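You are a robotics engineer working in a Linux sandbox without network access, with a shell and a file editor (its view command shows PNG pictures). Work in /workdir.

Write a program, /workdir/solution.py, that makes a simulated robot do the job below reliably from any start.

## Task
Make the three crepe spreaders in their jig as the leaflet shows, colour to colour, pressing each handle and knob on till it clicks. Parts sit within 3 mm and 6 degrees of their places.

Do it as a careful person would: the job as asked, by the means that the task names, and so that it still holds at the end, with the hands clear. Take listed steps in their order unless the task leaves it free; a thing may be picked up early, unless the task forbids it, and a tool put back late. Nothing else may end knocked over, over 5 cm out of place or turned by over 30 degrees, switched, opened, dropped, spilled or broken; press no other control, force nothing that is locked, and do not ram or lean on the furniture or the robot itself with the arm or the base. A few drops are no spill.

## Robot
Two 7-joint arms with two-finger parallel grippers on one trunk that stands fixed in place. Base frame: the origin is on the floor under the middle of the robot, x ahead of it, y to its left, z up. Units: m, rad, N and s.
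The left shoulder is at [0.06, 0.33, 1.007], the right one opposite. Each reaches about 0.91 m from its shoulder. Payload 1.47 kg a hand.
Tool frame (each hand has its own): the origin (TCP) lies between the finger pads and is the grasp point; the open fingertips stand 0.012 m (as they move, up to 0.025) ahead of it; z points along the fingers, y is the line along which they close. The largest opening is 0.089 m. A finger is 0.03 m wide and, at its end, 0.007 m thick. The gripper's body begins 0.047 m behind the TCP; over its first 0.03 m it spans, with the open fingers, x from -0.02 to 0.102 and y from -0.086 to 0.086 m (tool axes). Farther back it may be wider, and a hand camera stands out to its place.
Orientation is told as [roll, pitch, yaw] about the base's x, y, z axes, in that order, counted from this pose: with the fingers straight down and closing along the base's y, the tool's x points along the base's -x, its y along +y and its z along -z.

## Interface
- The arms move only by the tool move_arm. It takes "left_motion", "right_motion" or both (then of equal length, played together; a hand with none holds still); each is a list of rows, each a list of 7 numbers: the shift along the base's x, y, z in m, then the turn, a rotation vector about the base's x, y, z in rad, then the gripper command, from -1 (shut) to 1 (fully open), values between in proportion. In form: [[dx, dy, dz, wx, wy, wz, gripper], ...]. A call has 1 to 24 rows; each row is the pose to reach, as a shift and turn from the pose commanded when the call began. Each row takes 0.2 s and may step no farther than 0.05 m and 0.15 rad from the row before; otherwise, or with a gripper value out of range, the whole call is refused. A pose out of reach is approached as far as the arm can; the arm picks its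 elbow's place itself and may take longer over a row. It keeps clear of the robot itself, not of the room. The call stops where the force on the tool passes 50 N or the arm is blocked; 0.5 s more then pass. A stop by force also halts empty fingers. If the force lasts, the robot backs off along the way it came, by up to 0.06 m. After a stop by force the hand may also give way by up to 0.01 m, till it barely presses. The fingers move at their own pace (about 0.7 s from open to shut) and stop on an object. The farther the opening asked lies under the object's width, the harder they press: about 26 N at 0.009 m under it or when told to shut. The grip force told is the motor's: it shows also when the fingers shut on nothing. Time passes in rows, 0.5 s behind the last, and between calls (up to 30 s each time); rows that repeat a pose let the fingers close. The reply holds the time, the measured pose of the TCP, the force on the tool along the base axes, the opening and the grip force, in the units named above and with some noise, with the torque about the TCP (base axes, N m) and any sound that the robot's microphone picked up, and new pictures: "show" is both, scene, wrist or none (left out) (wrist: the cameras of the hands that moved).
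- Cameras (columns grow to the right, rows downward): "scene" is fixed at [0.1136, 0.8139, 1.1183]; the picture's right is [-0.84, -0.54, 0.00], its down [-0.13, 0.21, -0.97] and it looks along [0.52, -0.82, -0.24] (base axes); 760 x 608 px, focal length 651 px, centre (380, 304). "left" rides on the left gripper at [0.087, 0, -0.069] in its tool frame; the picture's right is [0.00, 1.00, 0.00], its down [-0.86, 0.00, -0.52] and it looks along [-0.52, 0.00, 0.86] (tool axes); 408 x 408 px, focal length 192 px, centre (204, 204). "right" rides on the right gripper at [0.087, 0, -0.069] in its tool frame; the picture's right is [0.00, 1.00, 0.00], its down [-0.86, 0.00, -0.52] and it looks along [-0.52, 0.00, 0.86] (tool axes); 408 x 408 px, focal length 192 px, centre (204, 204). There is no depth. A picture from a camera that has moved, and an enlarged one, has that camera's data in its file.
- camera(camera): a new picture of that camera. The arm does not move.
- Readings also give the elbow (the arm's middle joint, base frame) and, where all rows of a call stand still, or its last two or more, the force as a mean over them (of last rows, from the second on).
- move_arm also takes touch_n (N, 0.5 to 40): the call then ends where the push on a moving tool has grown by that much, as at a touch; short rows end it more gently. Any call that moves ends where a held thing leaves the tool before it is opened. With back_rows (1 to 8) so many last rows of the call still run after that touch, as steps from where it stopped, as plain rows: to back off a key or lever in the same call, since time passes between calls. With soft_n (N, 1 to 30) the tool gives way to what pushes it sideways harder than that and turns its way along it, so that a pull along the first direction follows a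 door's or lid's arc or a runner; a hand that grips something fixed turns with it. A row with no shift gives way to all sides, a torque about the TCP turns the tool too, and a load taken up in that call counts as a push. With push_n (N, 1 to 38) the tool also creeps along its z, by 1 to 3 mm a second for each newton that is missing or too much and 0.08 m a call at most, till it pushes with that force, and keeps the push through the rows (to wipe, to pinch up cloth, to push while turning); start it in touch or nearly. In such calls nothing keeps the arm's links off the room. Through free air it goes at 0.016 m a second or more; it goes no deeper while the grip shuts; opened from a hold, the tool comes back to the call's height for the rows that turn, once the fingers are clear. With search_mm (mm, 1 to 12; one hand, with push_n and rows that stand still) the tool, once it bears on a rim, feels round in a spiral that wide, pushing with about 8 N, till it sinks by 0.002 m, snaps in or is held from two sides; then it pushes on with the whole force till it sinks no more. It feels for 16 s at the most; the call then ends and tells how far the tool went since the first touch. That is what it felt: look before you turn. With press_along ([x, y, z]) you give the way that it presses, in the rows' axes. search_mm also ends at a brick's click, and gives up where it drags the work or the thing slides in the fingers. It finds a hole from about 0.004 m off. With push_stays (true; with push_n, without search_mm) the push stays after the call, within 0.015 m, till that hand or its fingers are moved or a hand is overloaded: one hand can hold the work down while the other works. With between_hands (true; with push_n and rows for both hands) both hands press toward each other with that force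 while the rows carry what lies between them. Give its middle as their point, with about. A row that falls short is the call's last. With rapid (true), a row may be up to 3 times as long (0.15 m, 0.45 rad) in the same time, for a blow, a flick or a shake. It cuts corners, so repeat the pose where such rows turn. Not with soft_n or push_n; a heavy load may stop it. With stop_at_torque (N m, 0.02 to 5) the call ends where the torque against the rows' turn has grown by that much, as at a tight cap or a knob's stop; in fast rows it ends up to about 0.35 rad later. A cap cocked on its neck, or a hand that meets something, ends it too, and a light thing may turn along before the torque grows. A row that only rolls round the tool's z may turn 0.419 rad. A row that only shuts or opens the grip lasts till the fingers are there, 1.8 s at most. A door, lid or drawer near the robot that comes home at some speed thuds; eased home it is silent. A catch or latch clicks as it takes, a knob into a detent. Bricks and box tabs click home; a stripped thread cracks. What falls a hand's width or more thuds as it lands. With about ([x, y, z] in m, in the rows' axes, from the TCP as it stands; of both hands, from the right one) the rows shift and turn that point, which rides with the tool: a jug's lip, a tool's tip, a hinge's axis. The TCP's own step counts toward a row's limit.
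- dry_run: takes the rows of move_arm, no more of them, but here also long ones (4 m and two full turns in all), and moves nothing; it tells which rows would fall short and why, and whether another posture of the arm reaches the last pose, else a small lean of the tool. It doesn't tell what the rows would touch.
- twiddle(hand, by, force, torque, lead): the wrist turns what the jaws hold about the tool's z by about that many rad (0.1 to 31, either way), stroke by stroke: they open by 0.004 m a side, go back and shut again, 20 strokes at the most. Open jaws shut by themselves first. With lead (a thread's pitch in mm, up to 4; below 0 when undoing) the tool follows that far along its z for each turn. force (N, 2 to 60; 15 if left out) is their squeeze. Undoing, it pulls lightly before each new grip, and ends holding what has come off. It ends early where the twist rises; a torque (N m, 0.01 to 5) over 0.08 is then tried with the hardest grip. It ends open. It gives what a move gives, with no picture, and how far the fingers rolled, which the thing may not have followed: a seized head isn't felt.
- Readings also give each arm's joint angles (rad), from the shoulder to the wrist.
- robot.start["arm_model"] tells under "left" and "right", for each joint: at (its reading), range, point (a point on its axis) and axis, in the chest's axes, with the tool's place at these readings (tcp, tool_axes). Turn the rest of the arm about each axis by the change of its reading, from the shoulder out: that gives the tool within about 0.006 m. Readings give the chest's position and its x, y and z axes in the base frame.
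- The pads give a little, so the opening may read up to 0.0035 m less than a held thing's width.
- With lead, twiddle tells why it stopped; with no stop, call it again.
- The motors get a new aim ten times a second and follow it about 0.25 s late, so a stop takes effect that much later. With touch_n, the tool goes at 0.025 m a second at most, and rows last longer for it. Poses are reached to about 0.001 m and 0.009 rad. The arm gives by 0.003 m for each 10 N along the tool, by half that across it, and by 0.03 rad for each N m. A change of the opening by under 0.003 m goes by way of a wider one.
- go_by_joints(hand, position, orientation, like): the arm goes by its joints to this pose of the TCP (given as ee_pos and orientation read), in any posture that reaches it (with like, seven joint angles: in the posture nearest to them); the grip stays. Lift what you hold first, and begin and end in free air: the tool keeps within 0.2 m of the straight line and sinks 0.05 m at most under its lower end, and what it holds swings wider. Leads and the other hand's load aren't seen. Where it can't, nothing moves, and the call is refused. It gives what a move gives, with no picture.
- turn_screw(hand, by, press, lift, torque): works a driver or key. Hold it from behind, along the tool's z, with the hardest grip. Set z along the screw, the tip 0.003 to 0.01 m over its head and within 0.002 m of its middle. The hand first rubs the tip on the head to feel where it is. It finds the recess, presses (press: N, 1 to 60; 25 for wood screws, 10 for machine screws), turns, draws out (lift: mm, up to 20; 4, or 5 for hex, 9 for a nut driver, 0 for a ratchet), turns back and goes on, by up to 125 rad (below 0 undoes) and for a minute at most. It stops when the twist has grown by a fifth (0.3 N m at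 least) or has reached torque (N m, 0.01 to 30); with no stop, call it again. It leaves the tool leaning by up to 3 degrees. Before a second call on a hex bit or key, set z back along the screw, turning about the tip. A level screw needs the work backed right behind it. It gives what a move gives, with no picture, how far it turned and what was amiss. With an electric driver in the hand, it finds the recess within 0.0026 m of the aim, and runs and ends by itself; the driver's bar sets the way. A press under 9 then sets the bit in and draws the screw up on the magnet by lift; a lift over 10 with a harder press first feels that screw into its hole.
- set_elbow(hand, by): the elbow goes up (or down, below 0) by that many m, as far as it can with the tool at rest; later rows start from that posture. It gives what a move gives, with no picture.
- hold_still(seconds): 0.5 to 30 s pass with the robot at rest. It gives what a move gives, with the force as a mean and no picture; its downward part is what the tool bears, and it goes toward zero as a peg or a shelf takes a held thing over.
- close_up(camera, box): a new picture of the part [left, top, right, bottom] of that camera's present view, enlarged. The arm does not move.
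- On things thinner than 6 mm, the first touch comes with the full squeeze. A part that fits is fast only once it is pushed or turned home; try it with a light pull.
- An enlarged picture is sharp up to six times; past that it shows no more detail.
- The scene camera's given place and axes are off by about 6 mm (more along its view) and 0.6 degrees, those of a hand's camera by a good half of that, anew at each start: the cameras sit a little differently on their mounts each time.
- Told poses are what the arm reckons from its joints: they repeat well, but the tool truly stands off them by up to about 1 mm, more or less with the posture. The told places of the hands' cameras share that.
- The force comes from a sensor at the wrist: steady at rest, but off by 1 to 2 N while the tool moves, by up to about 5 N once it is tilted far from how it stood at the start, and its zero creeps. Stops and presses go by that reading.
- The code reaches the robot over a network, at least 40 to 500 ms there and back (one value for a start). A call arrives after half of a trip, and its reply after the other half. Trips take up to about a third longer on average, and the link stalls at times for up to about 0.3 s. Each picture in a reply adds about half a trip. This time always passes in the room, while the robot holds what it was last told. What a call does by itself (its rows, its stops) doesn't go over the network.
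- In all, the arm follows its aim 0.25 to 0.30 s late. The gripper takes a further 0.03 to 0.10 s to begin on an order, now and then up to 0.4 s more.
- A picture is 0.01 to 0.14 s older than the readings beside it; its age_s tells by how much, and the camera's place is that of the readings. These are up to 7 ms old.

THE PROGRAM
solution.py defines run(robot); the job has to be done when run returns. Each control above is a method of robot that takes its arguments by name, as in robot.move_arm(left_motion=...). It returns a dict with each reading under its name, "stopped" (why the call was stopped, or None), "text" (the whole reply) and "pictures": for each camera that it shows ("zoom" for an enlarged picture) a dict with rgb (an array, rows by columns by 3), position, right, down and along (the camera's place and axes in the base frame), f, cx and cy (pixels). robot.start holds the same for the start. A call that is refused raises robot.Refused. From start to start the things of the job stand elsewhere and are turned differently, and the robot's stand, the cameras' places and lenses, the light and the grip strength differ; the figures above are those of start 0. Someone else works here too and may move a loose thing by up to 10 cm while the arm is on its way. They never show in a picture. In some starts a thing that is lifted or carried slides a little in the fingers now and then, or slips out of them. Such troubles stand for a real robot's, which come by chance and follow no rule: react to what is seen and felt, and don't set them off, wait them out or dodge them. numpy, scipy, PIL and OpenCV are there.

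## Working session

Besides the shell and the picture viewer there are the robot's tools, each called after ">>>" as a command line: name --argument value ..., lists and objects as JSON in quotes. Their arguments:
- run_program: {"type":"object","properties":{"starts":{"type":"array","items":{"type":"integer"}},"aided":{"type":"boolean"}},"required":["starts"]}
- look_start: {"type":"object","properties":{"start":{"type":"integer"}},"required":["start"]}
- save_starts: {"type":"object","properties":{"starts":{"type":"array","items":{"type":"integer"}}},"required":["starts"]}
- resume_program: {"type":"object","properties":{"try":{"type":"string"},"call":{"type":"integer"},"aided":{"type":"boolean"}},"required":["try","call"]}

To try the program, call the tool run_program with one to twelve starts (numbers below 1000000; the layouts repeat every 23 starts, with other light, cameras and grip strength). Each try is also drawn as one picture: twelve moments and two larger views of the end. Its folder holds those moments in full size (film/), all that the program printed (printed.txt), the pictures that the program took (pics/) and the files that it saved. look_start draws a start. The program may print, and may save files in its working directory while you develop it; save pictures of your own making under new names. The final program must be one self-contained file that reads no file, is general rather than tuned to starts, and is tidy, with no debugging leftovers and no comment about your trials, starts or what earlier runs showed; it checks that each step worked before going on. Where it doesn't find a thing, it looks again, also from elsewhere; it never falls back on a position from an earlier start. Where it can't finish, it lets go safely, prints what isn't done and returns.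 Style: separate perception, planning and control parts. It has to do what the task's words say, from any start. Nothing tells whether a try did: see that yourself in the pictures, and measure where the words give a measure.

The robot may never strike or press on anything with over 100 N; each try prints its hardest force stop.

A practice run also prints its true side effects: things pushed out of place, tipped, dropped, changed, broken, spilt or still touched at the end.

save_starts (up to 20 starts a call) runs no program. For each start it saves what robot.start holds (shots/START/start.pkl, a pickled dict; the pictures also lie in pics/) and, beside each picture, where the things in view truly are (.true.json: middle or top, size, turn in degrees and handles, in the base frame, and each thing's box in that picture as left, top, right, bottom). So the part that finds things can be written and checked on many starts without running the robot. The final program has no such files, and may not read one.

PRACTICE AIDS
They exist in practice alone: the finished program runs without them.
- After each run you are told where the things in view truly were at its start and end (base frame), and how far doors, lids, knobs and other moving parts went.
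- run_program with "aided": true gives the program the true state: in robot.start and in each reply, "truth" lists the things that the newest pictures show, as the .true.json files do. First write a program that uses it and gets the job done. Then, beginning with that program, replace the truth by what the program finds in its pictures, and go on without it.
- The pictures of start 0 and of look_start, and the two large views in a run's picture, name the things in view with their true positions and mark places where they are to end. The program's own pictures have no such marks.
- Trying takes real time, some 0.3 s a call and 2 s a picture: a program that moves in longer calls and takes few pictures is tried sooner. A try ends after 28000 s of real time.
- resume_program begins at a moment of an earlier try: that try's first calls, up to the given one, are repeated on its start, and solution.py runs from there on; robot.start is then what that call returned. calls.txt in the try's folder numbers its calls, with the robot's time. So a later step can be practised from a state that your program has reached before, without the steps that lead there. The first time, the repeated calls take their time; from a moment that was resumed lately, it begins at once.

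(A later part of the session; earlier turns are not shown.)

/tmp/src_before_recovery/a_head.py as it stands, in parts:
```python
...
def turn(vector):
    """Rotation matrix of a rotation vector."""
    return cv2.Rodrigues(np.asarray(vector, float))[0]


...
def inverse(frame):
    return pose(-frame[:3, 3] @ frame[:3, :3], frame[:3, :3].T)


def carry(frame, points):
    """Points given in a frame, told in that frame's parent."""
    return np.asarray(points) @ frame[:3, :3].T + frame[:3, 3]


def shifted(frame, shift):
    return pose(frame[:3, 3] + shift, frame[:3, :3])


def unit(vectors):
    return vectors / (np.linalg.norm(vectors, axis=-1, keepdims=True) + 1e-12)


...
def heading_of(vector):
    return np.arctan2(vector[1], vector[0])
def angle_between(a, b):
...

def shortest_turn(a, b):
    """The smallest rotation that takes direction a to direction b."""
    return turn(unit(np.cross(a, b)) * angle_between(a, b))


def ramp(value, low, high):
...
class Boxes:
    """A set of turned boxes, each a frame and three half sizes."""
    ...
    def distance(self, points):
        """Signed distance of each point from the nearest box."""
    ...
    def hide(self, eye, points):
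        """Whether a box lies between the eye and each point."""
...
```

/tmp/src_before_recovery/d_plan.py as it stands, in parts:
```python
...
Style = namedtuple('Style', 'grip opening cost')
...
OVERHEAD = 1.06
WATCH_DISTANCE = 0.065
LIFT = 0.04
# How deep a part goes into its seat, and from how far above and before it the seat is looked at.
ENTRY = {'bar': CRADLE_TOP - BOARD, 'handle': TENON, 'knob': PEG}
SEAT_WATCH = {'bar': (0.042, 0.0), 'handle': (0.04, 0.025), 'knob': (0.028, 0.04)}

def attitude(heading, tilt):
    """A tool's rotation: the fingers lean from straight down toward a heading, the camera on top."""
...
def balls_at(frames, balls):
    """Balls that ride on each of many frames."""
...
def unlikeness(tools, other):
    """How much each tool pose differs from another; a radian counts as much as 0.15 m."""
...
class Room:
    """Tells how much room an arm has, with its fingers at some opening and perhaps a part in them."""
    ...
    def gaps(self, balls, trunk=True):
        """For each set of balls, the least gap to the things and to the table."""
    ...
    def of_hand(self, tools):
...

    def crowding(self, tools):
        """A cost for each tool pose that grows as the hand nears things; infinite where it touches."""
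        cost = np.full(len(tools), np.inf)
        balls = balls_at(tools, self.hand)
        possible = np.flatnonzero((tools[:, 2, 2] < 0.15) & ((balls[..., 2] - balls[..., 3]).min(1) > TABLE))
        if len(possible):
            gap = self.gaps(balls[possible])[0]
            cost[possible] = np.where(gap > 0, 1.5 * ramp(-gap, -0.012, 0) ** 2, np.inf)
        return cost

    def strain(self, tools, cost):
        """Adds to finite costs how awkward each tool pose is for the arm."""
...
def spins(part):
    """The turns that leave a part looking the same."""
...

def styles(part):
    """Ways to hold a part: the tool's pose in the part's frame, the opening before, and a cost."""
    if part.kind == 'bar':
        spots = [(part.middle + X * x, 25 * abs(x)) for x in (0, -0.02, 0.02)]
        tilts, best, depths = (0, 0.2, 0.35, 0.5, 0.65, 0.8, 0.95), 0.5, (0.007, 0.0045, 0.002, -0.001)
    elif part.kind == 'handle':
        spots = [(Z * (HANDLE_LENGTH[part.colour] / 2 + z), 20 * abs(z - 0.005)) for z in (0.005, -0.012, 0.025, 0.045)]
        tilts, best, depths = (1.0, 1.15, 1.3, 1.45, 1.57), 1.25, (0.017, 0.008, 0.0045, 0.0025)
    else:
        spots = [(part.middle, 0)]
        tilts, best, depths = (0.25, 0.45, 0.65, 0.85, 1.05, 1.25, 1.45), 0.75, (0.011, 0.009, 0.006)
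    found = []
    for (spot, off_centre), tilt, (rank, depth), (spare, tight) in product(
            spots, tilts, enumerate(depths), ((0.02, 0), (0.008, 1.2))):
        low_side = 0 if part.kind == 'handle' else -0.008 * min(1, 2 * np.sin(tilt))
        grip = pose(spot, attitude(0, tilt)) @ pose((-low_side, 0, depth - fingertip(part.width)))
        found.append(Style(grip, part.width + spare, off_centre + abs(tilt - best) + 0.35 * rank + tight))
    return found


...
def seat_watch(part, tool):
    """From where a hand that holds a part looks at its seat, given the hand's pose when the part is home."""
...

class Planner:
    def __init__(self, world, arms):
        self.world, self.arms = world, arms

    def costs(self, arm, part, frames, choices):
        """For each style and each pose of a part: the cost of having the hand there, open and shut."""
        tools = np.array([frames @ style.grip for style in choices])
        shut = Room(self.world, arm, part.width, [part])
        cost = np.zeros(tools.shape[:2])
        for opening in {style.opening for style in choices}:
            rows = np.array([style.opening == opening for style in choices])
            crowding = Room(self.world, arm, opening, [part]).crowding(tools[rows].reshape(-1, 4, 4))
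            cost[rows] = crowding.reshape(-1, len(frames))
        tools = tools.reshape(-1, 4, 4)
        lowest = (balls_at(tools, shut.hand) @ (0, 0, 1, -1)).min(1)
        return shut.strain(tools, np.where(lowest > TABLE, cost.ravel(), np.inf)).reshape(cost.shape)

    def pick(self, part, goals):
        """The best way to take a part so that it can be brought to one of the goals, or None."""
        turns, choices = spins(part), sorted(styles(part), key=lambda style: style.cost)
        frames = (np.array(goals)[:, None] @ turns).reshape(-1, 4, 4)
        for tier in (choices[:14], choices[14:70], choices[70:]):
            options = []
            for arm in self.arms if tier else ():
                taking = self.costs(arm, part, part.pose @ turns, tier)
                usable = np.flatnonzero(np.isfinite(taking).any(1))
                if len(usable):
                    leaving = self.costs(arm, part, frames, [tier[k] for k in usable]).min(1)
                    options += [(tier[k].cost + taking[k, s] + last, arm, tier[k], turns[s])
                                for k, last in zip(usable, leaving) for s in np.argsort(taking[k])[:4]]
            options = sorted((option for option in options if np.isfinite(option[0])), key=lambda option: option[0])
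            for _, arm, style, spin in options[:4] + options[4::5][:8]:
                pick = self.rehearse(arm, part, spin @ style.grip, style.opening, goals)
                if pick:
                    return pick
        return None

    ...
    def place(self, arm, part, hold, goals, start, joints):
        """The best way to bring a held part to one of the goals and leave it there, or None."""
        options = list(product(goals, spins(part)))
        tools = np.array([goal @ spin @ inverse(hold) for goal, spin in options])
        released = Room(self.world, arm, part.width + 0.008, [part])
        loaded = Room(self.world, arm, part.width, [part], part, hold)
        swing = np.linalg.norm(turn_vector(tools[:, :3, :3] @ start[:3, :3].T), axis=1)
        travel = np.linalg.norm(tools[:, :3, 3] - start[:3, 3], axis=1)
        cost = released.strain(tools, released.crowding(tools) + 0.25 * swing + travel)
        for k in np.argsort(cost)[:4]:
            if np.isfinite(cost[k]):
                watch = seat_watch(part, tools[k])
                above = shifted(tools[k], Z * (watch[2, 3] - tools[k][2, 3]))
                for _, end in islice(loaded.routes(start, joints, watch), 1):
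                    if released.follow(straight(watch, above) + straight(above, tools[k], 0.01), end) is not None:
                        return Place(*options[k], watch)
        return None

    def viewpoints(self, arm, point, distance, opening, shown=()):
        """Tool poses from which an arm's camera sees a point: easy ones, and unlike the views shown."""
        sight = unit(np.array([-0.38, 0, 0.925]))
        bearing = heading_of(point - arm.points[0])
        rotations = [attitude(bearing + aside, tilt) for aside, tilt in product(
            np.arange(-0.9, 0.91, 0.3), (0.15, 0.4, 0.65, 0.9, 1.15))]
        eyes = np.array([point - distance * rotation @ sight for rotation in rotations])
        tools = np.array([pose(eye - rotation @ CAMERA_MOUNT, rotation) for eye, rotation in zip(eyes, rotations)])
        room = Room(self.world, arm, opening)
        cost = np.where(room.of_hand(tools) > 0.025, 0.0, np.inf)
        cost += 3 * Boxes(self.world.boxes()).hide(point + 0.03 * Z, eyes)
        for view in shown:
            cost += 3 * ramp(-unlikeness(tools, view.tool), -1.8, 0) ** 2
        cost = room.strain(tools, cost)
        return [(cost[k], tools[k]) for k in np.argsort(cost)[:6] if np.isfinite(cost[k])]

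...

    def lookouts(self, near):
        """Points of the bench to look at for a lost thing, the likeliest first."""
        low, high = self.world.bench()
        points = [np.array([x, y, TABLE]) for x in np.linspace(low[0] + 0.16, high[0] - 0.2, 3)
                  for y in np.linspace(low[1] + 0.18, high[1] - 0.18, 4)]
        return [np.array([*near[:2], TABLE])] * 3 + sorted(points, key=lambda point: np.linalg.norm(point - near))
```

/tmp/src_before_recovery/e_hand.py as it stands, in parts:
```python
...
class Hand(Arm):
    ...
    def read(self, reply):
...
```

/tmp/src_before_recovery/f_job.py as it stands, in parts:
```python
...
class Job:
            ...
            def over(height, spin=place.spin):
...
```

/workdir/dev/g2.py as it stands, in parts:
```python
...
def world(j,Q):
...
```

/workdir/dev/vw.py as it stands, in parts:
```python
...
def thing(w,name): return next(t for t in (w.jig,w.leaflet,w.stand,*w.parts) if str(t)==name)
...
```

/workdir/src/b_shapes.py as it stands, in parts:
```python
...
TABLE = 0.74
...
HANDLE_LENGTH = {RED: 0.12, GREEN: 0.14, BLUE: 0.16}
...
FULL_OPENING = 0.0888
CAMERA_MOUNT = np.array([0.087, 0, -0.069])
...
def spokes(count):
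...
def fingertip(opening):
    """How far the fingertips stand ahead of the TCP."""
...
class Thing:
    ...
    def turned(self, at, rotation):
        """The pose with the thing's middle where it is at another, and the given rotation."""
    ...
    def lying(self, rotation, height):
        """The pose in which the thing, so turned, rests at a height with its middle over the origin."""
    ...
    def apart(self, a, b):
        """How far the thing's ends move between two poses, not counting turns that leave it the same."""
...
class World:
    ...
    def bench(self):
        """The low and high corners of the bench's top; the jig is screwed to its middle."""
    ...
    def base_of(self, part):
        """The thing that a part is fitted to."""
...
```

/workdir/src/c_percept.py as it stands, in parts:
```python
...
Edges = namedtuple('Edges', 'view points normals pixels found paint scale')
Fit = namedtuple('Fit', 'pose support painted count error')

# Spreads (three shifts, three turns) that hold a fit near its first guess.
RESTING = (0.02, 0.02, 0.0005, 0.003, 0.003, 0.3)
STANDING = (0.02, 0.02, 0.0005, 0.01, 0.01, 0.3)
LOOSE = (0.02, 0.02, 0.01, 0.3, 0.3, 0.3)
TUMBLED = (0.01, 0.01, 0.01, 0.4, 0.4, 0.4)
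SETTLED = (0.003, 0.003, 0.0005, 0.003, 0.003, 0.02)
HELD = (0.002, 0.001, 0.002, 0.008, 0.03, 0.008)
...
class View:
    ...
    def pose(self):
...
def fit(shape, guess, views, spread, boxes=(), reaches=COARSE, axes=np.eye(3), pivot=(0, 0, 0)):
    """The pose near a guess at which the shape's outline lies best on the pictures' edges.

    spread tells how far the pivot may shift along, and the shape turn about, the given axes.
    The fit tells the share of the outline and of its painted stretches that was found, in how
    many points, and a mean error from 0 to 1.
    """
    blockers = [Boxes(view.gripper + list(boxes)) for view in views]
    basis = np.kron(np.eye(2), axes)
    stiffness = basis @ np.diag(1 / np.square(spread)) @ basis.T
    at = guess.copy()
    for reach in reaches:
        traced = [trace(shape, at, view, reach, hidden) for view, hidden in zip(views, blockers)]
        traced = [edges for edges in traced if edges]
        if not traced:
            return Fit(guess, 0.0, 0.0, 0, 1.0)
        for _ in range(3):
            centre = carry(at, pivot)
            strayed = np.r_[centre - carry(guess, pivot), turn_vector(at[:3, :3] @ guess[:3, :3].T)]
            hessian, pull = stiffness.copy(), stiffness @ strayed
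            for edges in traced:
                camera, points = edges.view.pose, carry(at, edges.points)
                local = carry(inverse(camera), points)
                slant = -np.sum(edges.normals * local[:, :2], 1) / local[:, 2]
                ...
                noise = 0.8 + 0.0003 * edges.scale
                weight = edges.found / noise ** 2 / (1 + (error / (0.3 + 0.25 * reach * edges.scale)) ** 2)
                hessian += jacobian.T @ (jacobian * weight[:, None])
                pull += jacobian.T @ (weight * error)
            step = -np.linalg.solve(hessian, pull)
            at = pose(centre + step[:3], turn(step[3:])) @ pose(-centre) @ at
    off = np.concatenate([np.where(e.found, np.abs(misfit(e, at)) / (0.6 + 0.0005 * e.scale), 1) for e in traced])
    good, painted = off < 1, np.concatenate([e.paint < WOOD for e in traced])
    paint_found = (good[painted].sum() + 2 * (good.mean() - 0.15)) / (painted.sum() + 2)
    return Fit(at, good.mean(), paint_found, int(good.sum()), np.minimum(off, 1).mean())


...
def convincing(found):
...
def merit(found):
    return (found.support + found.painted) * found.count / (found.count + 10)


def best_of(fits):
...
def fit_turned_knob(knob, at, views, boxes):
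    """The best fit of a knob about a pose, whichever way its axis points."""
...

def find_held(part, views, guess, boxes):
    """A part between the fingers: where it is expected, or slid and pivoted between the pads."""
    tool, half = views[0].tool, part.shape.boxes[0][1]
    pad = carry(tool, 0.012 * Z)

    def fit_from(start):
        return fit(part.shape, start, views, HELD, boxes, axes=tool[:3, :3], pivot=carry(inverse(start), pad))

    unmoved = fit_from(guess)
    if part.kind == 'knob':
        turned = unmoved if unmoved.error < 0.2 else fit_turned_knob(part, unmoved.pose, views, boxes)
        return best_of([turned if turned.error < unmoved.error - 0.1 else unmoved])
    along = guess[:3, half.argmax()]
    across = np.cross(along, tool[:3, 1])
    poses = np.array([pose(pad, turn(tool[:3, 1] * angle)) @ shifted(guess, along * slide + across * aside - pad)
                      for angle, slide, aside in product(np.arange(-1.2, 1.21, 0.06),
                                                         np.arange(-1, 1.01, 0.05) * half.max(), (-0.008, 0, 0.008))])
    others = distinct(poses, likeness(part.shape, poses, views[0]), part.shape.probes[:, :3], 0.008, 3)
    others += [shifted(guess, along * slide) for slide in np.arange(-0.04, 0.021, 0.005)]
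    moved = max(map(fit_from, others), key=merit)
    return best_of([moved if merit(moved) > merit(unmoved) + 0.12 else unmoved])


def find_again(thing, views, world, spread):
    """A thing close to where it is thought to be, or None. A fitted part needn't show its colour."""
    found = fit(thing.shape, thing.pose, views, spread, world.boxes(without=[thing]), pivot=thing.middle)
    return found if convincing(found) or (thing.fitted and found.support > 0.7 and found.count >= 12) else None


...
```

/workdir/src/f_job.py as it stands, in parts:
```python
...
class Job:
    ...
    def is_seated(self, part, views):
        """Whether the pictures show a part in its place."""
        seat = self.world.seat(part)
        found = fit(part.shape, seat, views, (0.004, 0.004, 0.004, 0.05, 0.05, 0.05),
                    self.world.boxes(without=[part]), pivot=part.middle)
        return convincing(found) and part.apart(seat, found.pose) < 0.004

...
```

View /tmp/sh.png

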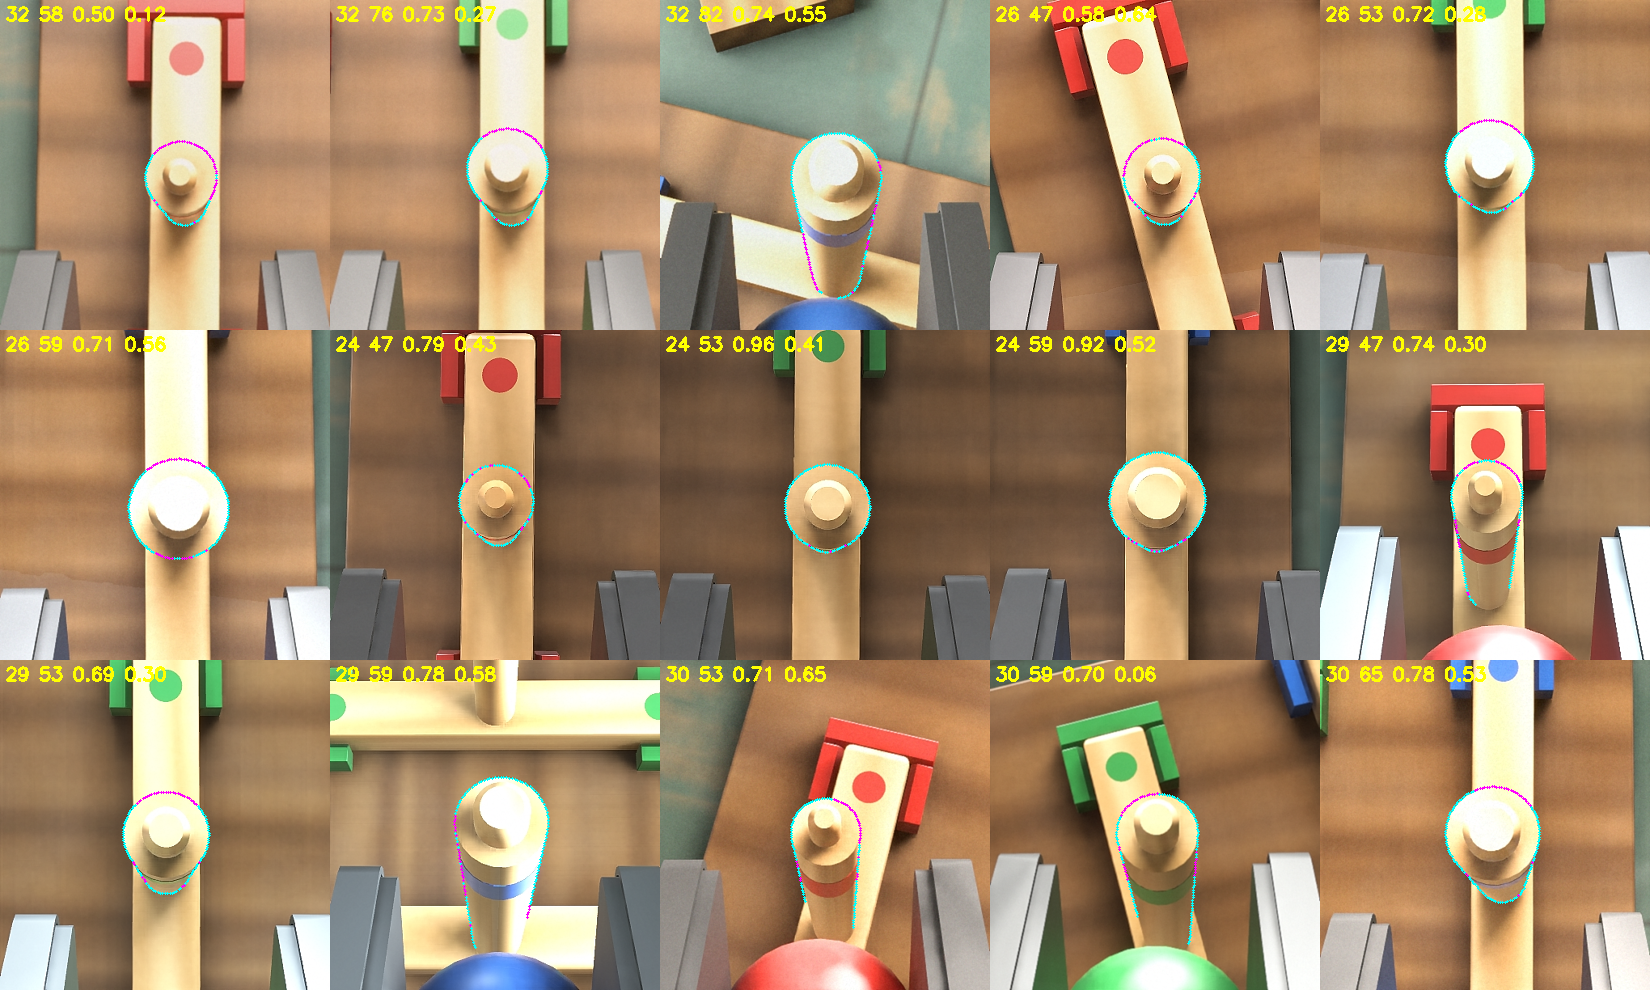

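```bash
cd /workdir; python3 - <<'E'
def sub(s,a,b):
    assert s.count(a)==1,(s.count(a),a); return s.replace(a,b)
# ---------------- perception
p='src/c_percept.py';s=open(p).read()
s=sub(s,"Fit = namedtuple('Fit', 'pose support painted count error')","Fit = namedtuple('Fit', 'pose support count painted coloured error')\nSighting = namedtuple('Sighting', 'pose view')")
s=sub(s,"return Fit(guess, 0.0, 0.0, 0, 1.0)","return Fit(guess, 0.0, 0, 0.0, 0, 1.0)")
s=sub(s,"""    paint_found = (good[painted].sum() + 2 * (good.mean() - 0.15)) / (painted.sum() + 2)
    return Fit(at, good.mean(), paint_found, int(good.sum()), np.minimum(off, 1).mean())
""","""    coloured = good[painted].sum()
    return Fit(at, good.mean(), good.sum(), (coloured + 2 * (good.mean() - 0.15)) / (painted.sum() + 2), coloured,
               np.minimum(off, 1).mean())
""")
s=sub(s,"""    The fit tells the share of the outline and of its painted stretches that was found, in how
    many points, and a mean error from 0 to 1.
""","""    The fit tells what was found of the outline (support, count) and of its coloured stretches
    (painted, coloured), each as a share and as a number of points, and a mean error from 0 to 1.
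""")
s=sub(s,"    return (found.support + found.painted) * found.count / (found.count + 10)","    return (found.support + found.painted + 0.3 * ramp(found.coloured, 0, 8)) * found.count / (found.count + 10)")
s=sub(s,"RESTING = (0.02, 0.02, 0.0005, 0.003, 0.003, 0.3)","RESTING = (0.02, 0.02, 0.0005, 0.003, 0.003, 0.06)")
s=sub(s,"SETTLED = (0.003, 0.003, 0.0005, 0.003, 0.003, 0.02)","SETTLED = (0.003, 0.003, 0.0005, 0.01, 0.01, 0.02)")
s=sub(s,'''def find_held(part''','''def fit_sightings(part, sightings, world):
    """The pose of a part that agrees with sightings from several sides, or None."""
    views, boxes = [sighting.view for sighting in sightings], world.boxes(without=[part])
    if part.kind != 'knob':
        rolls = part.rolls() if part.kind == 'bar' else [np.eye(4)]
        found = best_of(fit(part.shape, sighting.pose @ roll, views, LOOSE, boxes, pivot=part.middle)
                        for sighting in sightings for roll in rolls)
        return found and found.pose
    found = fit_turned_knob(part, sightings[-1].pose, views, boxes)
    if not convincing(found):
        return None
    return part.turned(found.pose, np.eye(3)) if is_upright(found.pose) else found.pose


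def find_held(part''')
s=sub(s,'''def find_again(thing, views, world, spread):
    """A thing close to where it is thought to be, or None. A fitted part needn't show its colour."""
    found = fit(thing.shape, thing.pose, views, spread, world.boxes(without=[thing]), pivot=thing.middle)
    return found if convincing(found) or (thing.fitted and found.support > 0.7 and found.count >= 12) else None
''','''def find_again(thing, views, world):
    """A loose thing close to where it is thought to be, or None."""
    return best_of([fit(thing.shape, thing.pose, views, RESTING, world.boxes(without=[thing]), pivot=thing.middle)])


def find_base(part, views, world):
    """The thing that a part goes on, measured anew about the part's seat, or None. It needn't show its colour."""
    base = world.base_of(part)
    seat = carry(inverse(base.pose), world.seat(part)[:3, 3])
    spread = RESTING if part.kind == 'bar' else SETTLED
    found = fit(base.shape, base.pose, views, spread, world.boxes(without=[base]), pivot=seat)
    return found if found.support > 0.6 and found.count >= 12 else None


def is_seated(part, views, world):
    """Whether the views show a part in its place."""
    seat = world.seat(part)
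    found = fit(part.shape, seat, views, (0.004, 0.004, 0.004, 0.05, 0.05, 0.05),
                world.boxes(without=[part]), pivot=part.middle)
    return convincing(found) and found.coloured > 3 and part.apart(seat, found.pose) < 0.004
''')
s=sub(s,"    spread = RESTING if part.kind == 'bar' else SETTLED\n    found = fit(base.shape, base.pose, views, spread,","    spread = (*SETTLED[:3], 0.003, 0.003, 0.02) if part.kind == 'bar' else SETTLED\n    found = fit(base.shape, base.pose, views, spread,")
s=sub(s,"    spread = (*SETTLED[:3], 0.003, 0.003, 0.02) if part.kind == 'bar' else SETTLED\n","    lean = 0.012 if part.kind == 'knob' else 0.003\n    spread = (0.003, 0.003, 0.0005, lean, lean, 0.02)\n")
s=sub(s,"SETTLED = (0.003, 0.003, 0.0005, 0.01, 0.01, 0.02)\n","SEATED = (0.004, 0.004, 0.004, 0.05, 0.05, 0.05)\n")
s=sub(s,"""views, (0.004, 0.004, 0.004, 0.05, 0.05, 0.05),
                world.boxes""","views, SEATED, world.boxes")
open(p,'w').write(s)
p='src/a_head.py';s=open(p).read()
s=sub(s,'''def shortest_turn(a, b):
    """The smallest rotation that takes direction a to direction b."""
    return turn(unit(np.cross(a, b)) * angle_between(a, b))
''','''def is_upright(frame):
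    return angle_between(frame[:3, 2], Z) < 0.3
''')
open(p,'w').write(s)
# ---------------- planning
p='src/d_plan.py';s=open(p).read()
s=sub(s,"""# How deep a part goes into its seat, and from how far above and before it the seat is looked at.
""","""# How deep a part goes into its seat, and from where (above, before, aside) the seat may be looked at.
""")
s=sub(s,"SEAT_WATCH = {'bar': (0.042, 0.0), 'handle': (0.04, 0.025), 'knob': (0.028, 0.04)}",
"""SEAT_WATCH = {'bar': [(0.042, 0, 0)], 'handle': [(0.04, 0.025, 0)],
              'knob': [(0.028, 0.05, 0), (0.028, 0.04, 0.04), (0.028, 0.04, -0.04)]}""")
s=sub(s,'''    def crowding(self, tools):
        """A cost for each tool pose that grows as the hand nears things; infinite where it touches."""
        cost = np.full(len(tools), np.inf)
        balls = balls_at(tools, self.hand)
        possible = np.flatnonzero((tools[:, 2, 2] < 0.15) & ((balls[..., 2] - balls[..., 3]).min(1) > TABLE))
        if len(possible):
            gap = self.gaps(balls[possible])[0]
''','''    def over_table(self, tools):
        """Which tool poses keep the hand off the table, with the fingers level or pointing down."""
        lowest = tools[:, 2, 3] + (tools[:, 2, :3] @ self.hand[:, :3].T - self.hand[:, 3]).min(1)
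        return (tools[:, 2, 2] < 0.15) & (lowest > TABLE)

    def crowding(self, tools):
        """A cost for each tool pose that grows as the hand nears things; infinite where it touches."""
        cost, possible = np.full(len(tools), np.inf), np.flatnonzero(self.over_table(tools))
        if len(possible):
            gap = self.gaps(balls_at(tools[possible], self.hand))[0]
''')
a=s.index("def styles(part):");b=s.index("class Planner:")
s=s[:a]+'''def styles(part, any_way):
    """Ways to hold a part, the best first: the tool's pose in the part's frame, the opening before, and a cost.

    With any_way, also those that only serve to turn a fallen part over.
    """
    rolls = [np.eye(4)]
    if part.kind == 'bar':
        spots = [(part.middle + X * x, 25 * abs(x)) for x in (0, -0.02, 0.02)]
        tilts, best, depths = (0, 0.2, 0.35, 0.5, 0.65, 0.8, 0.95), 0.5, (0.007, 0.0045, 0.002, -0.001)
        rolls = part.rolls() if any_way else rolls
    elif part.kind == 'handle':
        spots = [(Z * (HANDLE_LENGTH[part.colour] / 2 + z), 20 * abs(z - 0.005)) for z in (0.005, -0.012, 0.025, 0.045)]
        tilts, best, depths = (1.0, 1.15, 1.3, 1.45, 1.57), 1.25, (0.017, 0.008, 0.0045, 0.0025)
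        tilts = np.outer((-1, 1), np.linspace(0.7, 2.44, 7)).ravel() if any_way else tilts
    else:
        spots = [(part.middle, 0)]
        tilts, best, depths = (0.05, 0.25, 0.45, 0.65, 0.85, 1.05, 1.25, 1.45), 0.75, (0.011, 0.009, 0.006, 0.003)
        tilts = np.arange(-3.1, 3.2, 0.15) if any_way else tilts
    found = []
    for (spot, off_centre), tilt, roll, (rank, depth), (spare, tight) in product(
            spots, tilts, rolls, enumerate(depths), ((0.02, 0), (0.008, 1.2))):
        low_side = 0 if part.kind == 'handle' or not is_upright(part.pose) else 0.008 * np.clip(2 * np.sin(tilt), -1, 1)
        grip = roll @ pose(spot, attitude(0, tilt)) @ pose((low_side, 0, depth - fingertip(part.width)))
        steepest = (part.pose @ spins(part) @ grip)[:, 2, 2].min()
        if steepest < 0.15:
            awkward = 1 + steepest if any_way else abs(tilt - best)
            found.append(Style(grip, part.width + spare, off_centre + awkward + 0.35 * rank + tight))
    return sorted(found, key=lambda style: style.cost)


def ways_out(tool):
    """Directions in which an open hand can come to a part or leave it, the better ones first."""
    back = -tool[:3, 2]
    return (Z, back) if back[2] > 0.6 else (back, unit(back + Z), Z)


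def seat_watches(part, tool, goal):
    """From where a hand that holds a part may look at a goal, given the hand's pose when the part is there.

    Those come first whose camera is to one side of the bar, so that a handle stands out against the board.
    """
    ahead = unit(np.cross(Z, tool[:3, 1]))
    watches = [shifted(tool, Z * above - ahead * before + np.cross(Z, ahead) * aside)
               for above, before, aside in SEAT_WATCH[part.kind]]
    return sorted(watches, key=lambda watch: -min(abs(carry(watch, CAMERA_MOUNT)[1] - goal[1, 3]), 0.03))


'''+s[b:]
s=sub(s,"""        lowest = (balls_at(tools, shut.hand) @ (0, 0, 1, -1)).min(1)
        return shut.strain(tools, np.where(lowest > TABLE, cost.ravel(), np.inf)).reshape(cost.shape)
""","""        return shut.strain(tools, np.where(shut.over_table(tools), cost.ravel(), np.inf)).reshape(cost.shape)
""")
s=sub(s,"    def pick(self, part, goals):","    def pick(self, part, goals, any_way=False):")
s=sub(s,"turns, choices = spins(part), sorted(styles(part), key=lambda style: style.cost)","turns, choices = spins(part), styles(part, any_way)")
s=sub(s,"""        for tier in (choices[:14], choices[14:70], choices[70:]):
            options = []
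            for arm in self.arms if tier else ():
""","""        for tier in [choices[:14]] + [choices[k:k + 56] for k in range(14, len(choices), 56)]:
            options = []
            for arm in self.arms if tier else ():
""")
s=sub(s,"""        for k in np.argsort(cost)[:4]:
            if np.isfinite(cost[k]):
                watch = seat_watch(part, tools[k])
                above""","""        for k in np.argsort(cost)[:min(4, np.isfinite(cost).sum())]:
            for watch in seat_watches(part, tools[k], options[k][0]):
                above""")
a=s.index("    def viewpoints(");b=s.index("    def lookouts(")
s=s[:a]+'''    def viewpoints(self, arm, point, distance, shown):
        """Tool poses from which an arm's camera sees a point: easy and near ones, and unlike the views shown."""
        sight = unit(np.array([-0.38, 0, 0.925]))
        bearing = heading_of(point - arm.points[0])
        choices = list(product(np.arange(-1.8, 1.81, 0.3), (0.15, 0.4, 0.65, 0.9, 1.15), (0, 0.06, 0.12)))
        rotations = np.array([attitude(bearing + aside, tilt) for aside, tilt, _ in choices])
        farther = np.array(choices)[:, 2]
        eyes = point - (distance + farther)[:, None] * (rotations @ sight)
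        tools = np.array([pose(eye - rotation @ CAMERA_MOUNT, rotation) for eye, rotation in zip(eyes, rotations)])
        room = Room(self.world, arm, FULL_OPENING)
        cost = np.where(room.of_hand(tools) > 0.025, 12 * farther, np.inf)
        for aside in 0.01 * spokes(4):
            cost += Boxes(self.world.boxes()).hide(point + aside, eyes)
        for view in shown:
            cost += 3 * ramp(-unlikeness(tools, view.tool), -1.8, 0) ** 2
        cost = room.strain(tools, cost)
        return [(cost[k], tools[k]) for k in np.argsort(cost)[:6] if np.isfinite(cost[k])]

    def free_spots(self, part, near):
        """A few points of the table with room around them for a part, close to a point."""
        low, high = self.world.bench()
        spots = np.array([(x, y, TABLE) for x in np.arange(low[0] + 0.17, high[0] - 0.25, 0.03)
                          for y in np.arange(low[1] + 0.25, high[1] - 0.15, 0.03)])
        room = Boxes(self.world.boxes(without=[part])).distance(spots + 0.01 * Z) - part.shape.boxes[0][1].max()
        cost = np.linalg.norm(spots - near, axis=1) + 6 * np.maximum(0.07 - room, 0)
        chosen = []
        for _ in range(4):
            chosen.append(spots[cost.argmin()])
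            cost[np.linalg.norm(spots - chosen[-1], axis=1) < 0.1] = np.inf
        return chosen

    def rests(self, part, at):
        """Lists of poses in which a part that is now at a pose can be left on the table.

        The handiest attitude comes first and the present one last. A bar that can't be laid the right
        way up is left on an edge, past its balance, so that it tips on by a quarter turn.
        """
        all_round = np.arange(8) * np.pi / 4
        attitudes = {
            'bar': [(np.eye(3), all_round[:4], 0), (turn(X * 0.66), all_round, 0.007), (turn(X * 2.16), all_round, 0.007)],
            'handle': [(turn(Y * np.pi / 2), (-0.7, 0, 0.7), 0)],
            'knob': [(np.eye(3), [0], 0), (turn(Y * 0.25), all_round, 0), (turn(Y * np.pi / 2), all_round, 0)]}[part.kind]
        spots = self.free_spots(part, at[:3, 3])
        for rotation, angles, above in attitudes + [(at[:3, :3], all_round, 0)]:
            yield [pose(spot, turn(Z * angle)) @ part.lying(rotation, above) for spot in spots for angle in angles]

'''+s[b:]
s=sub(s,"""        points = [np.array([x, y, TABLE]) for x""","""        points = [np.array([x, y, LOOK_LEVEL]) for x""")
s=sub(s,"[np.array([*near[:2], TABLE])] * 3","[np.array([*near[:2], LOOK_LEVEL])] * 3")
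s=sub(s,"WATCH_DISTANCE = 0.065\n","LOOK_LEVEL = TABLE + 0.035\nWATCH_DISTANCE = 0.065\n")
open(p,'w').write(s)
E
grep -n "shortest_turn\|SETTLED" src/*.py; cat dev/lay.py | head -30
```

```text
src/f_job.py:249:        found = find_again(base, views, self.world, SETTLED)
exec(open('/workdir/dev/load.py').read())
COL={'short':RED,'medium':GREEN,'long':BLUE,'red':RED,'green':GREEN,'blue':BLUE}
def truth_of(n):
    T={}
    for f in glob.glob(f'/workdir/shots/{n}/pics/*.true.json'):
        for t in json.load(open(f))['things']: T[t['name']]=t
    return T
def world_of(n):
    w=World();T=truth_of(n)
    for name,t in T.items():
        k=name.split();c=np.array(t['centre']);yaw=np.radians(t['yaw'])
        if k[-1]=='bar': w.bars[COL[k[0]]].pose=pose((*c[:2],.76),turn(Z*(yaw+np.pi/2)))
        elif k[-1]=='handle': w.handles[COL[k[0]]].pose=pose((*c[:2],.762)); w.stand.pose=pose((*c[:2],TABLE),turn(Z*yaw)) if k[0]=='long' else w.stand.pose
        elif k[-1]=='knob': w.knobs[COL[k[0]]].pose=pose((*c[:2],TABLE))
    return w
if __name__=='__main__':
    out={}
    for n in range(23):
        s=pickle.load(open(f'/workdir/shots/{n}/start.pkl','rb'));w=world_of(n)
        V=[mkview(s['pictures'][c],Lens()) for c in ('left','right')]
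        sc=View(s['pictures']['scene'],Lens(),pose((0,0,5)),0.08)
        lf=find_leaflet(V);w.leaflet.pose=lf
        f=find_upright(w.jig,V,w)
        f2=find_upright(w.jig,[sc],w) if f is None else None
        print(n,fs(f),'|',fs(f2),'|',None if lf is None else (lf[:3,3],round(heading_of(lf[:3,0]),2)))
        out[n]=((f or f2).pose if (f or f2) else None,lf)
    pickle.dump(out,open('/workdir/dev/jigs.pkl','wb'))
```

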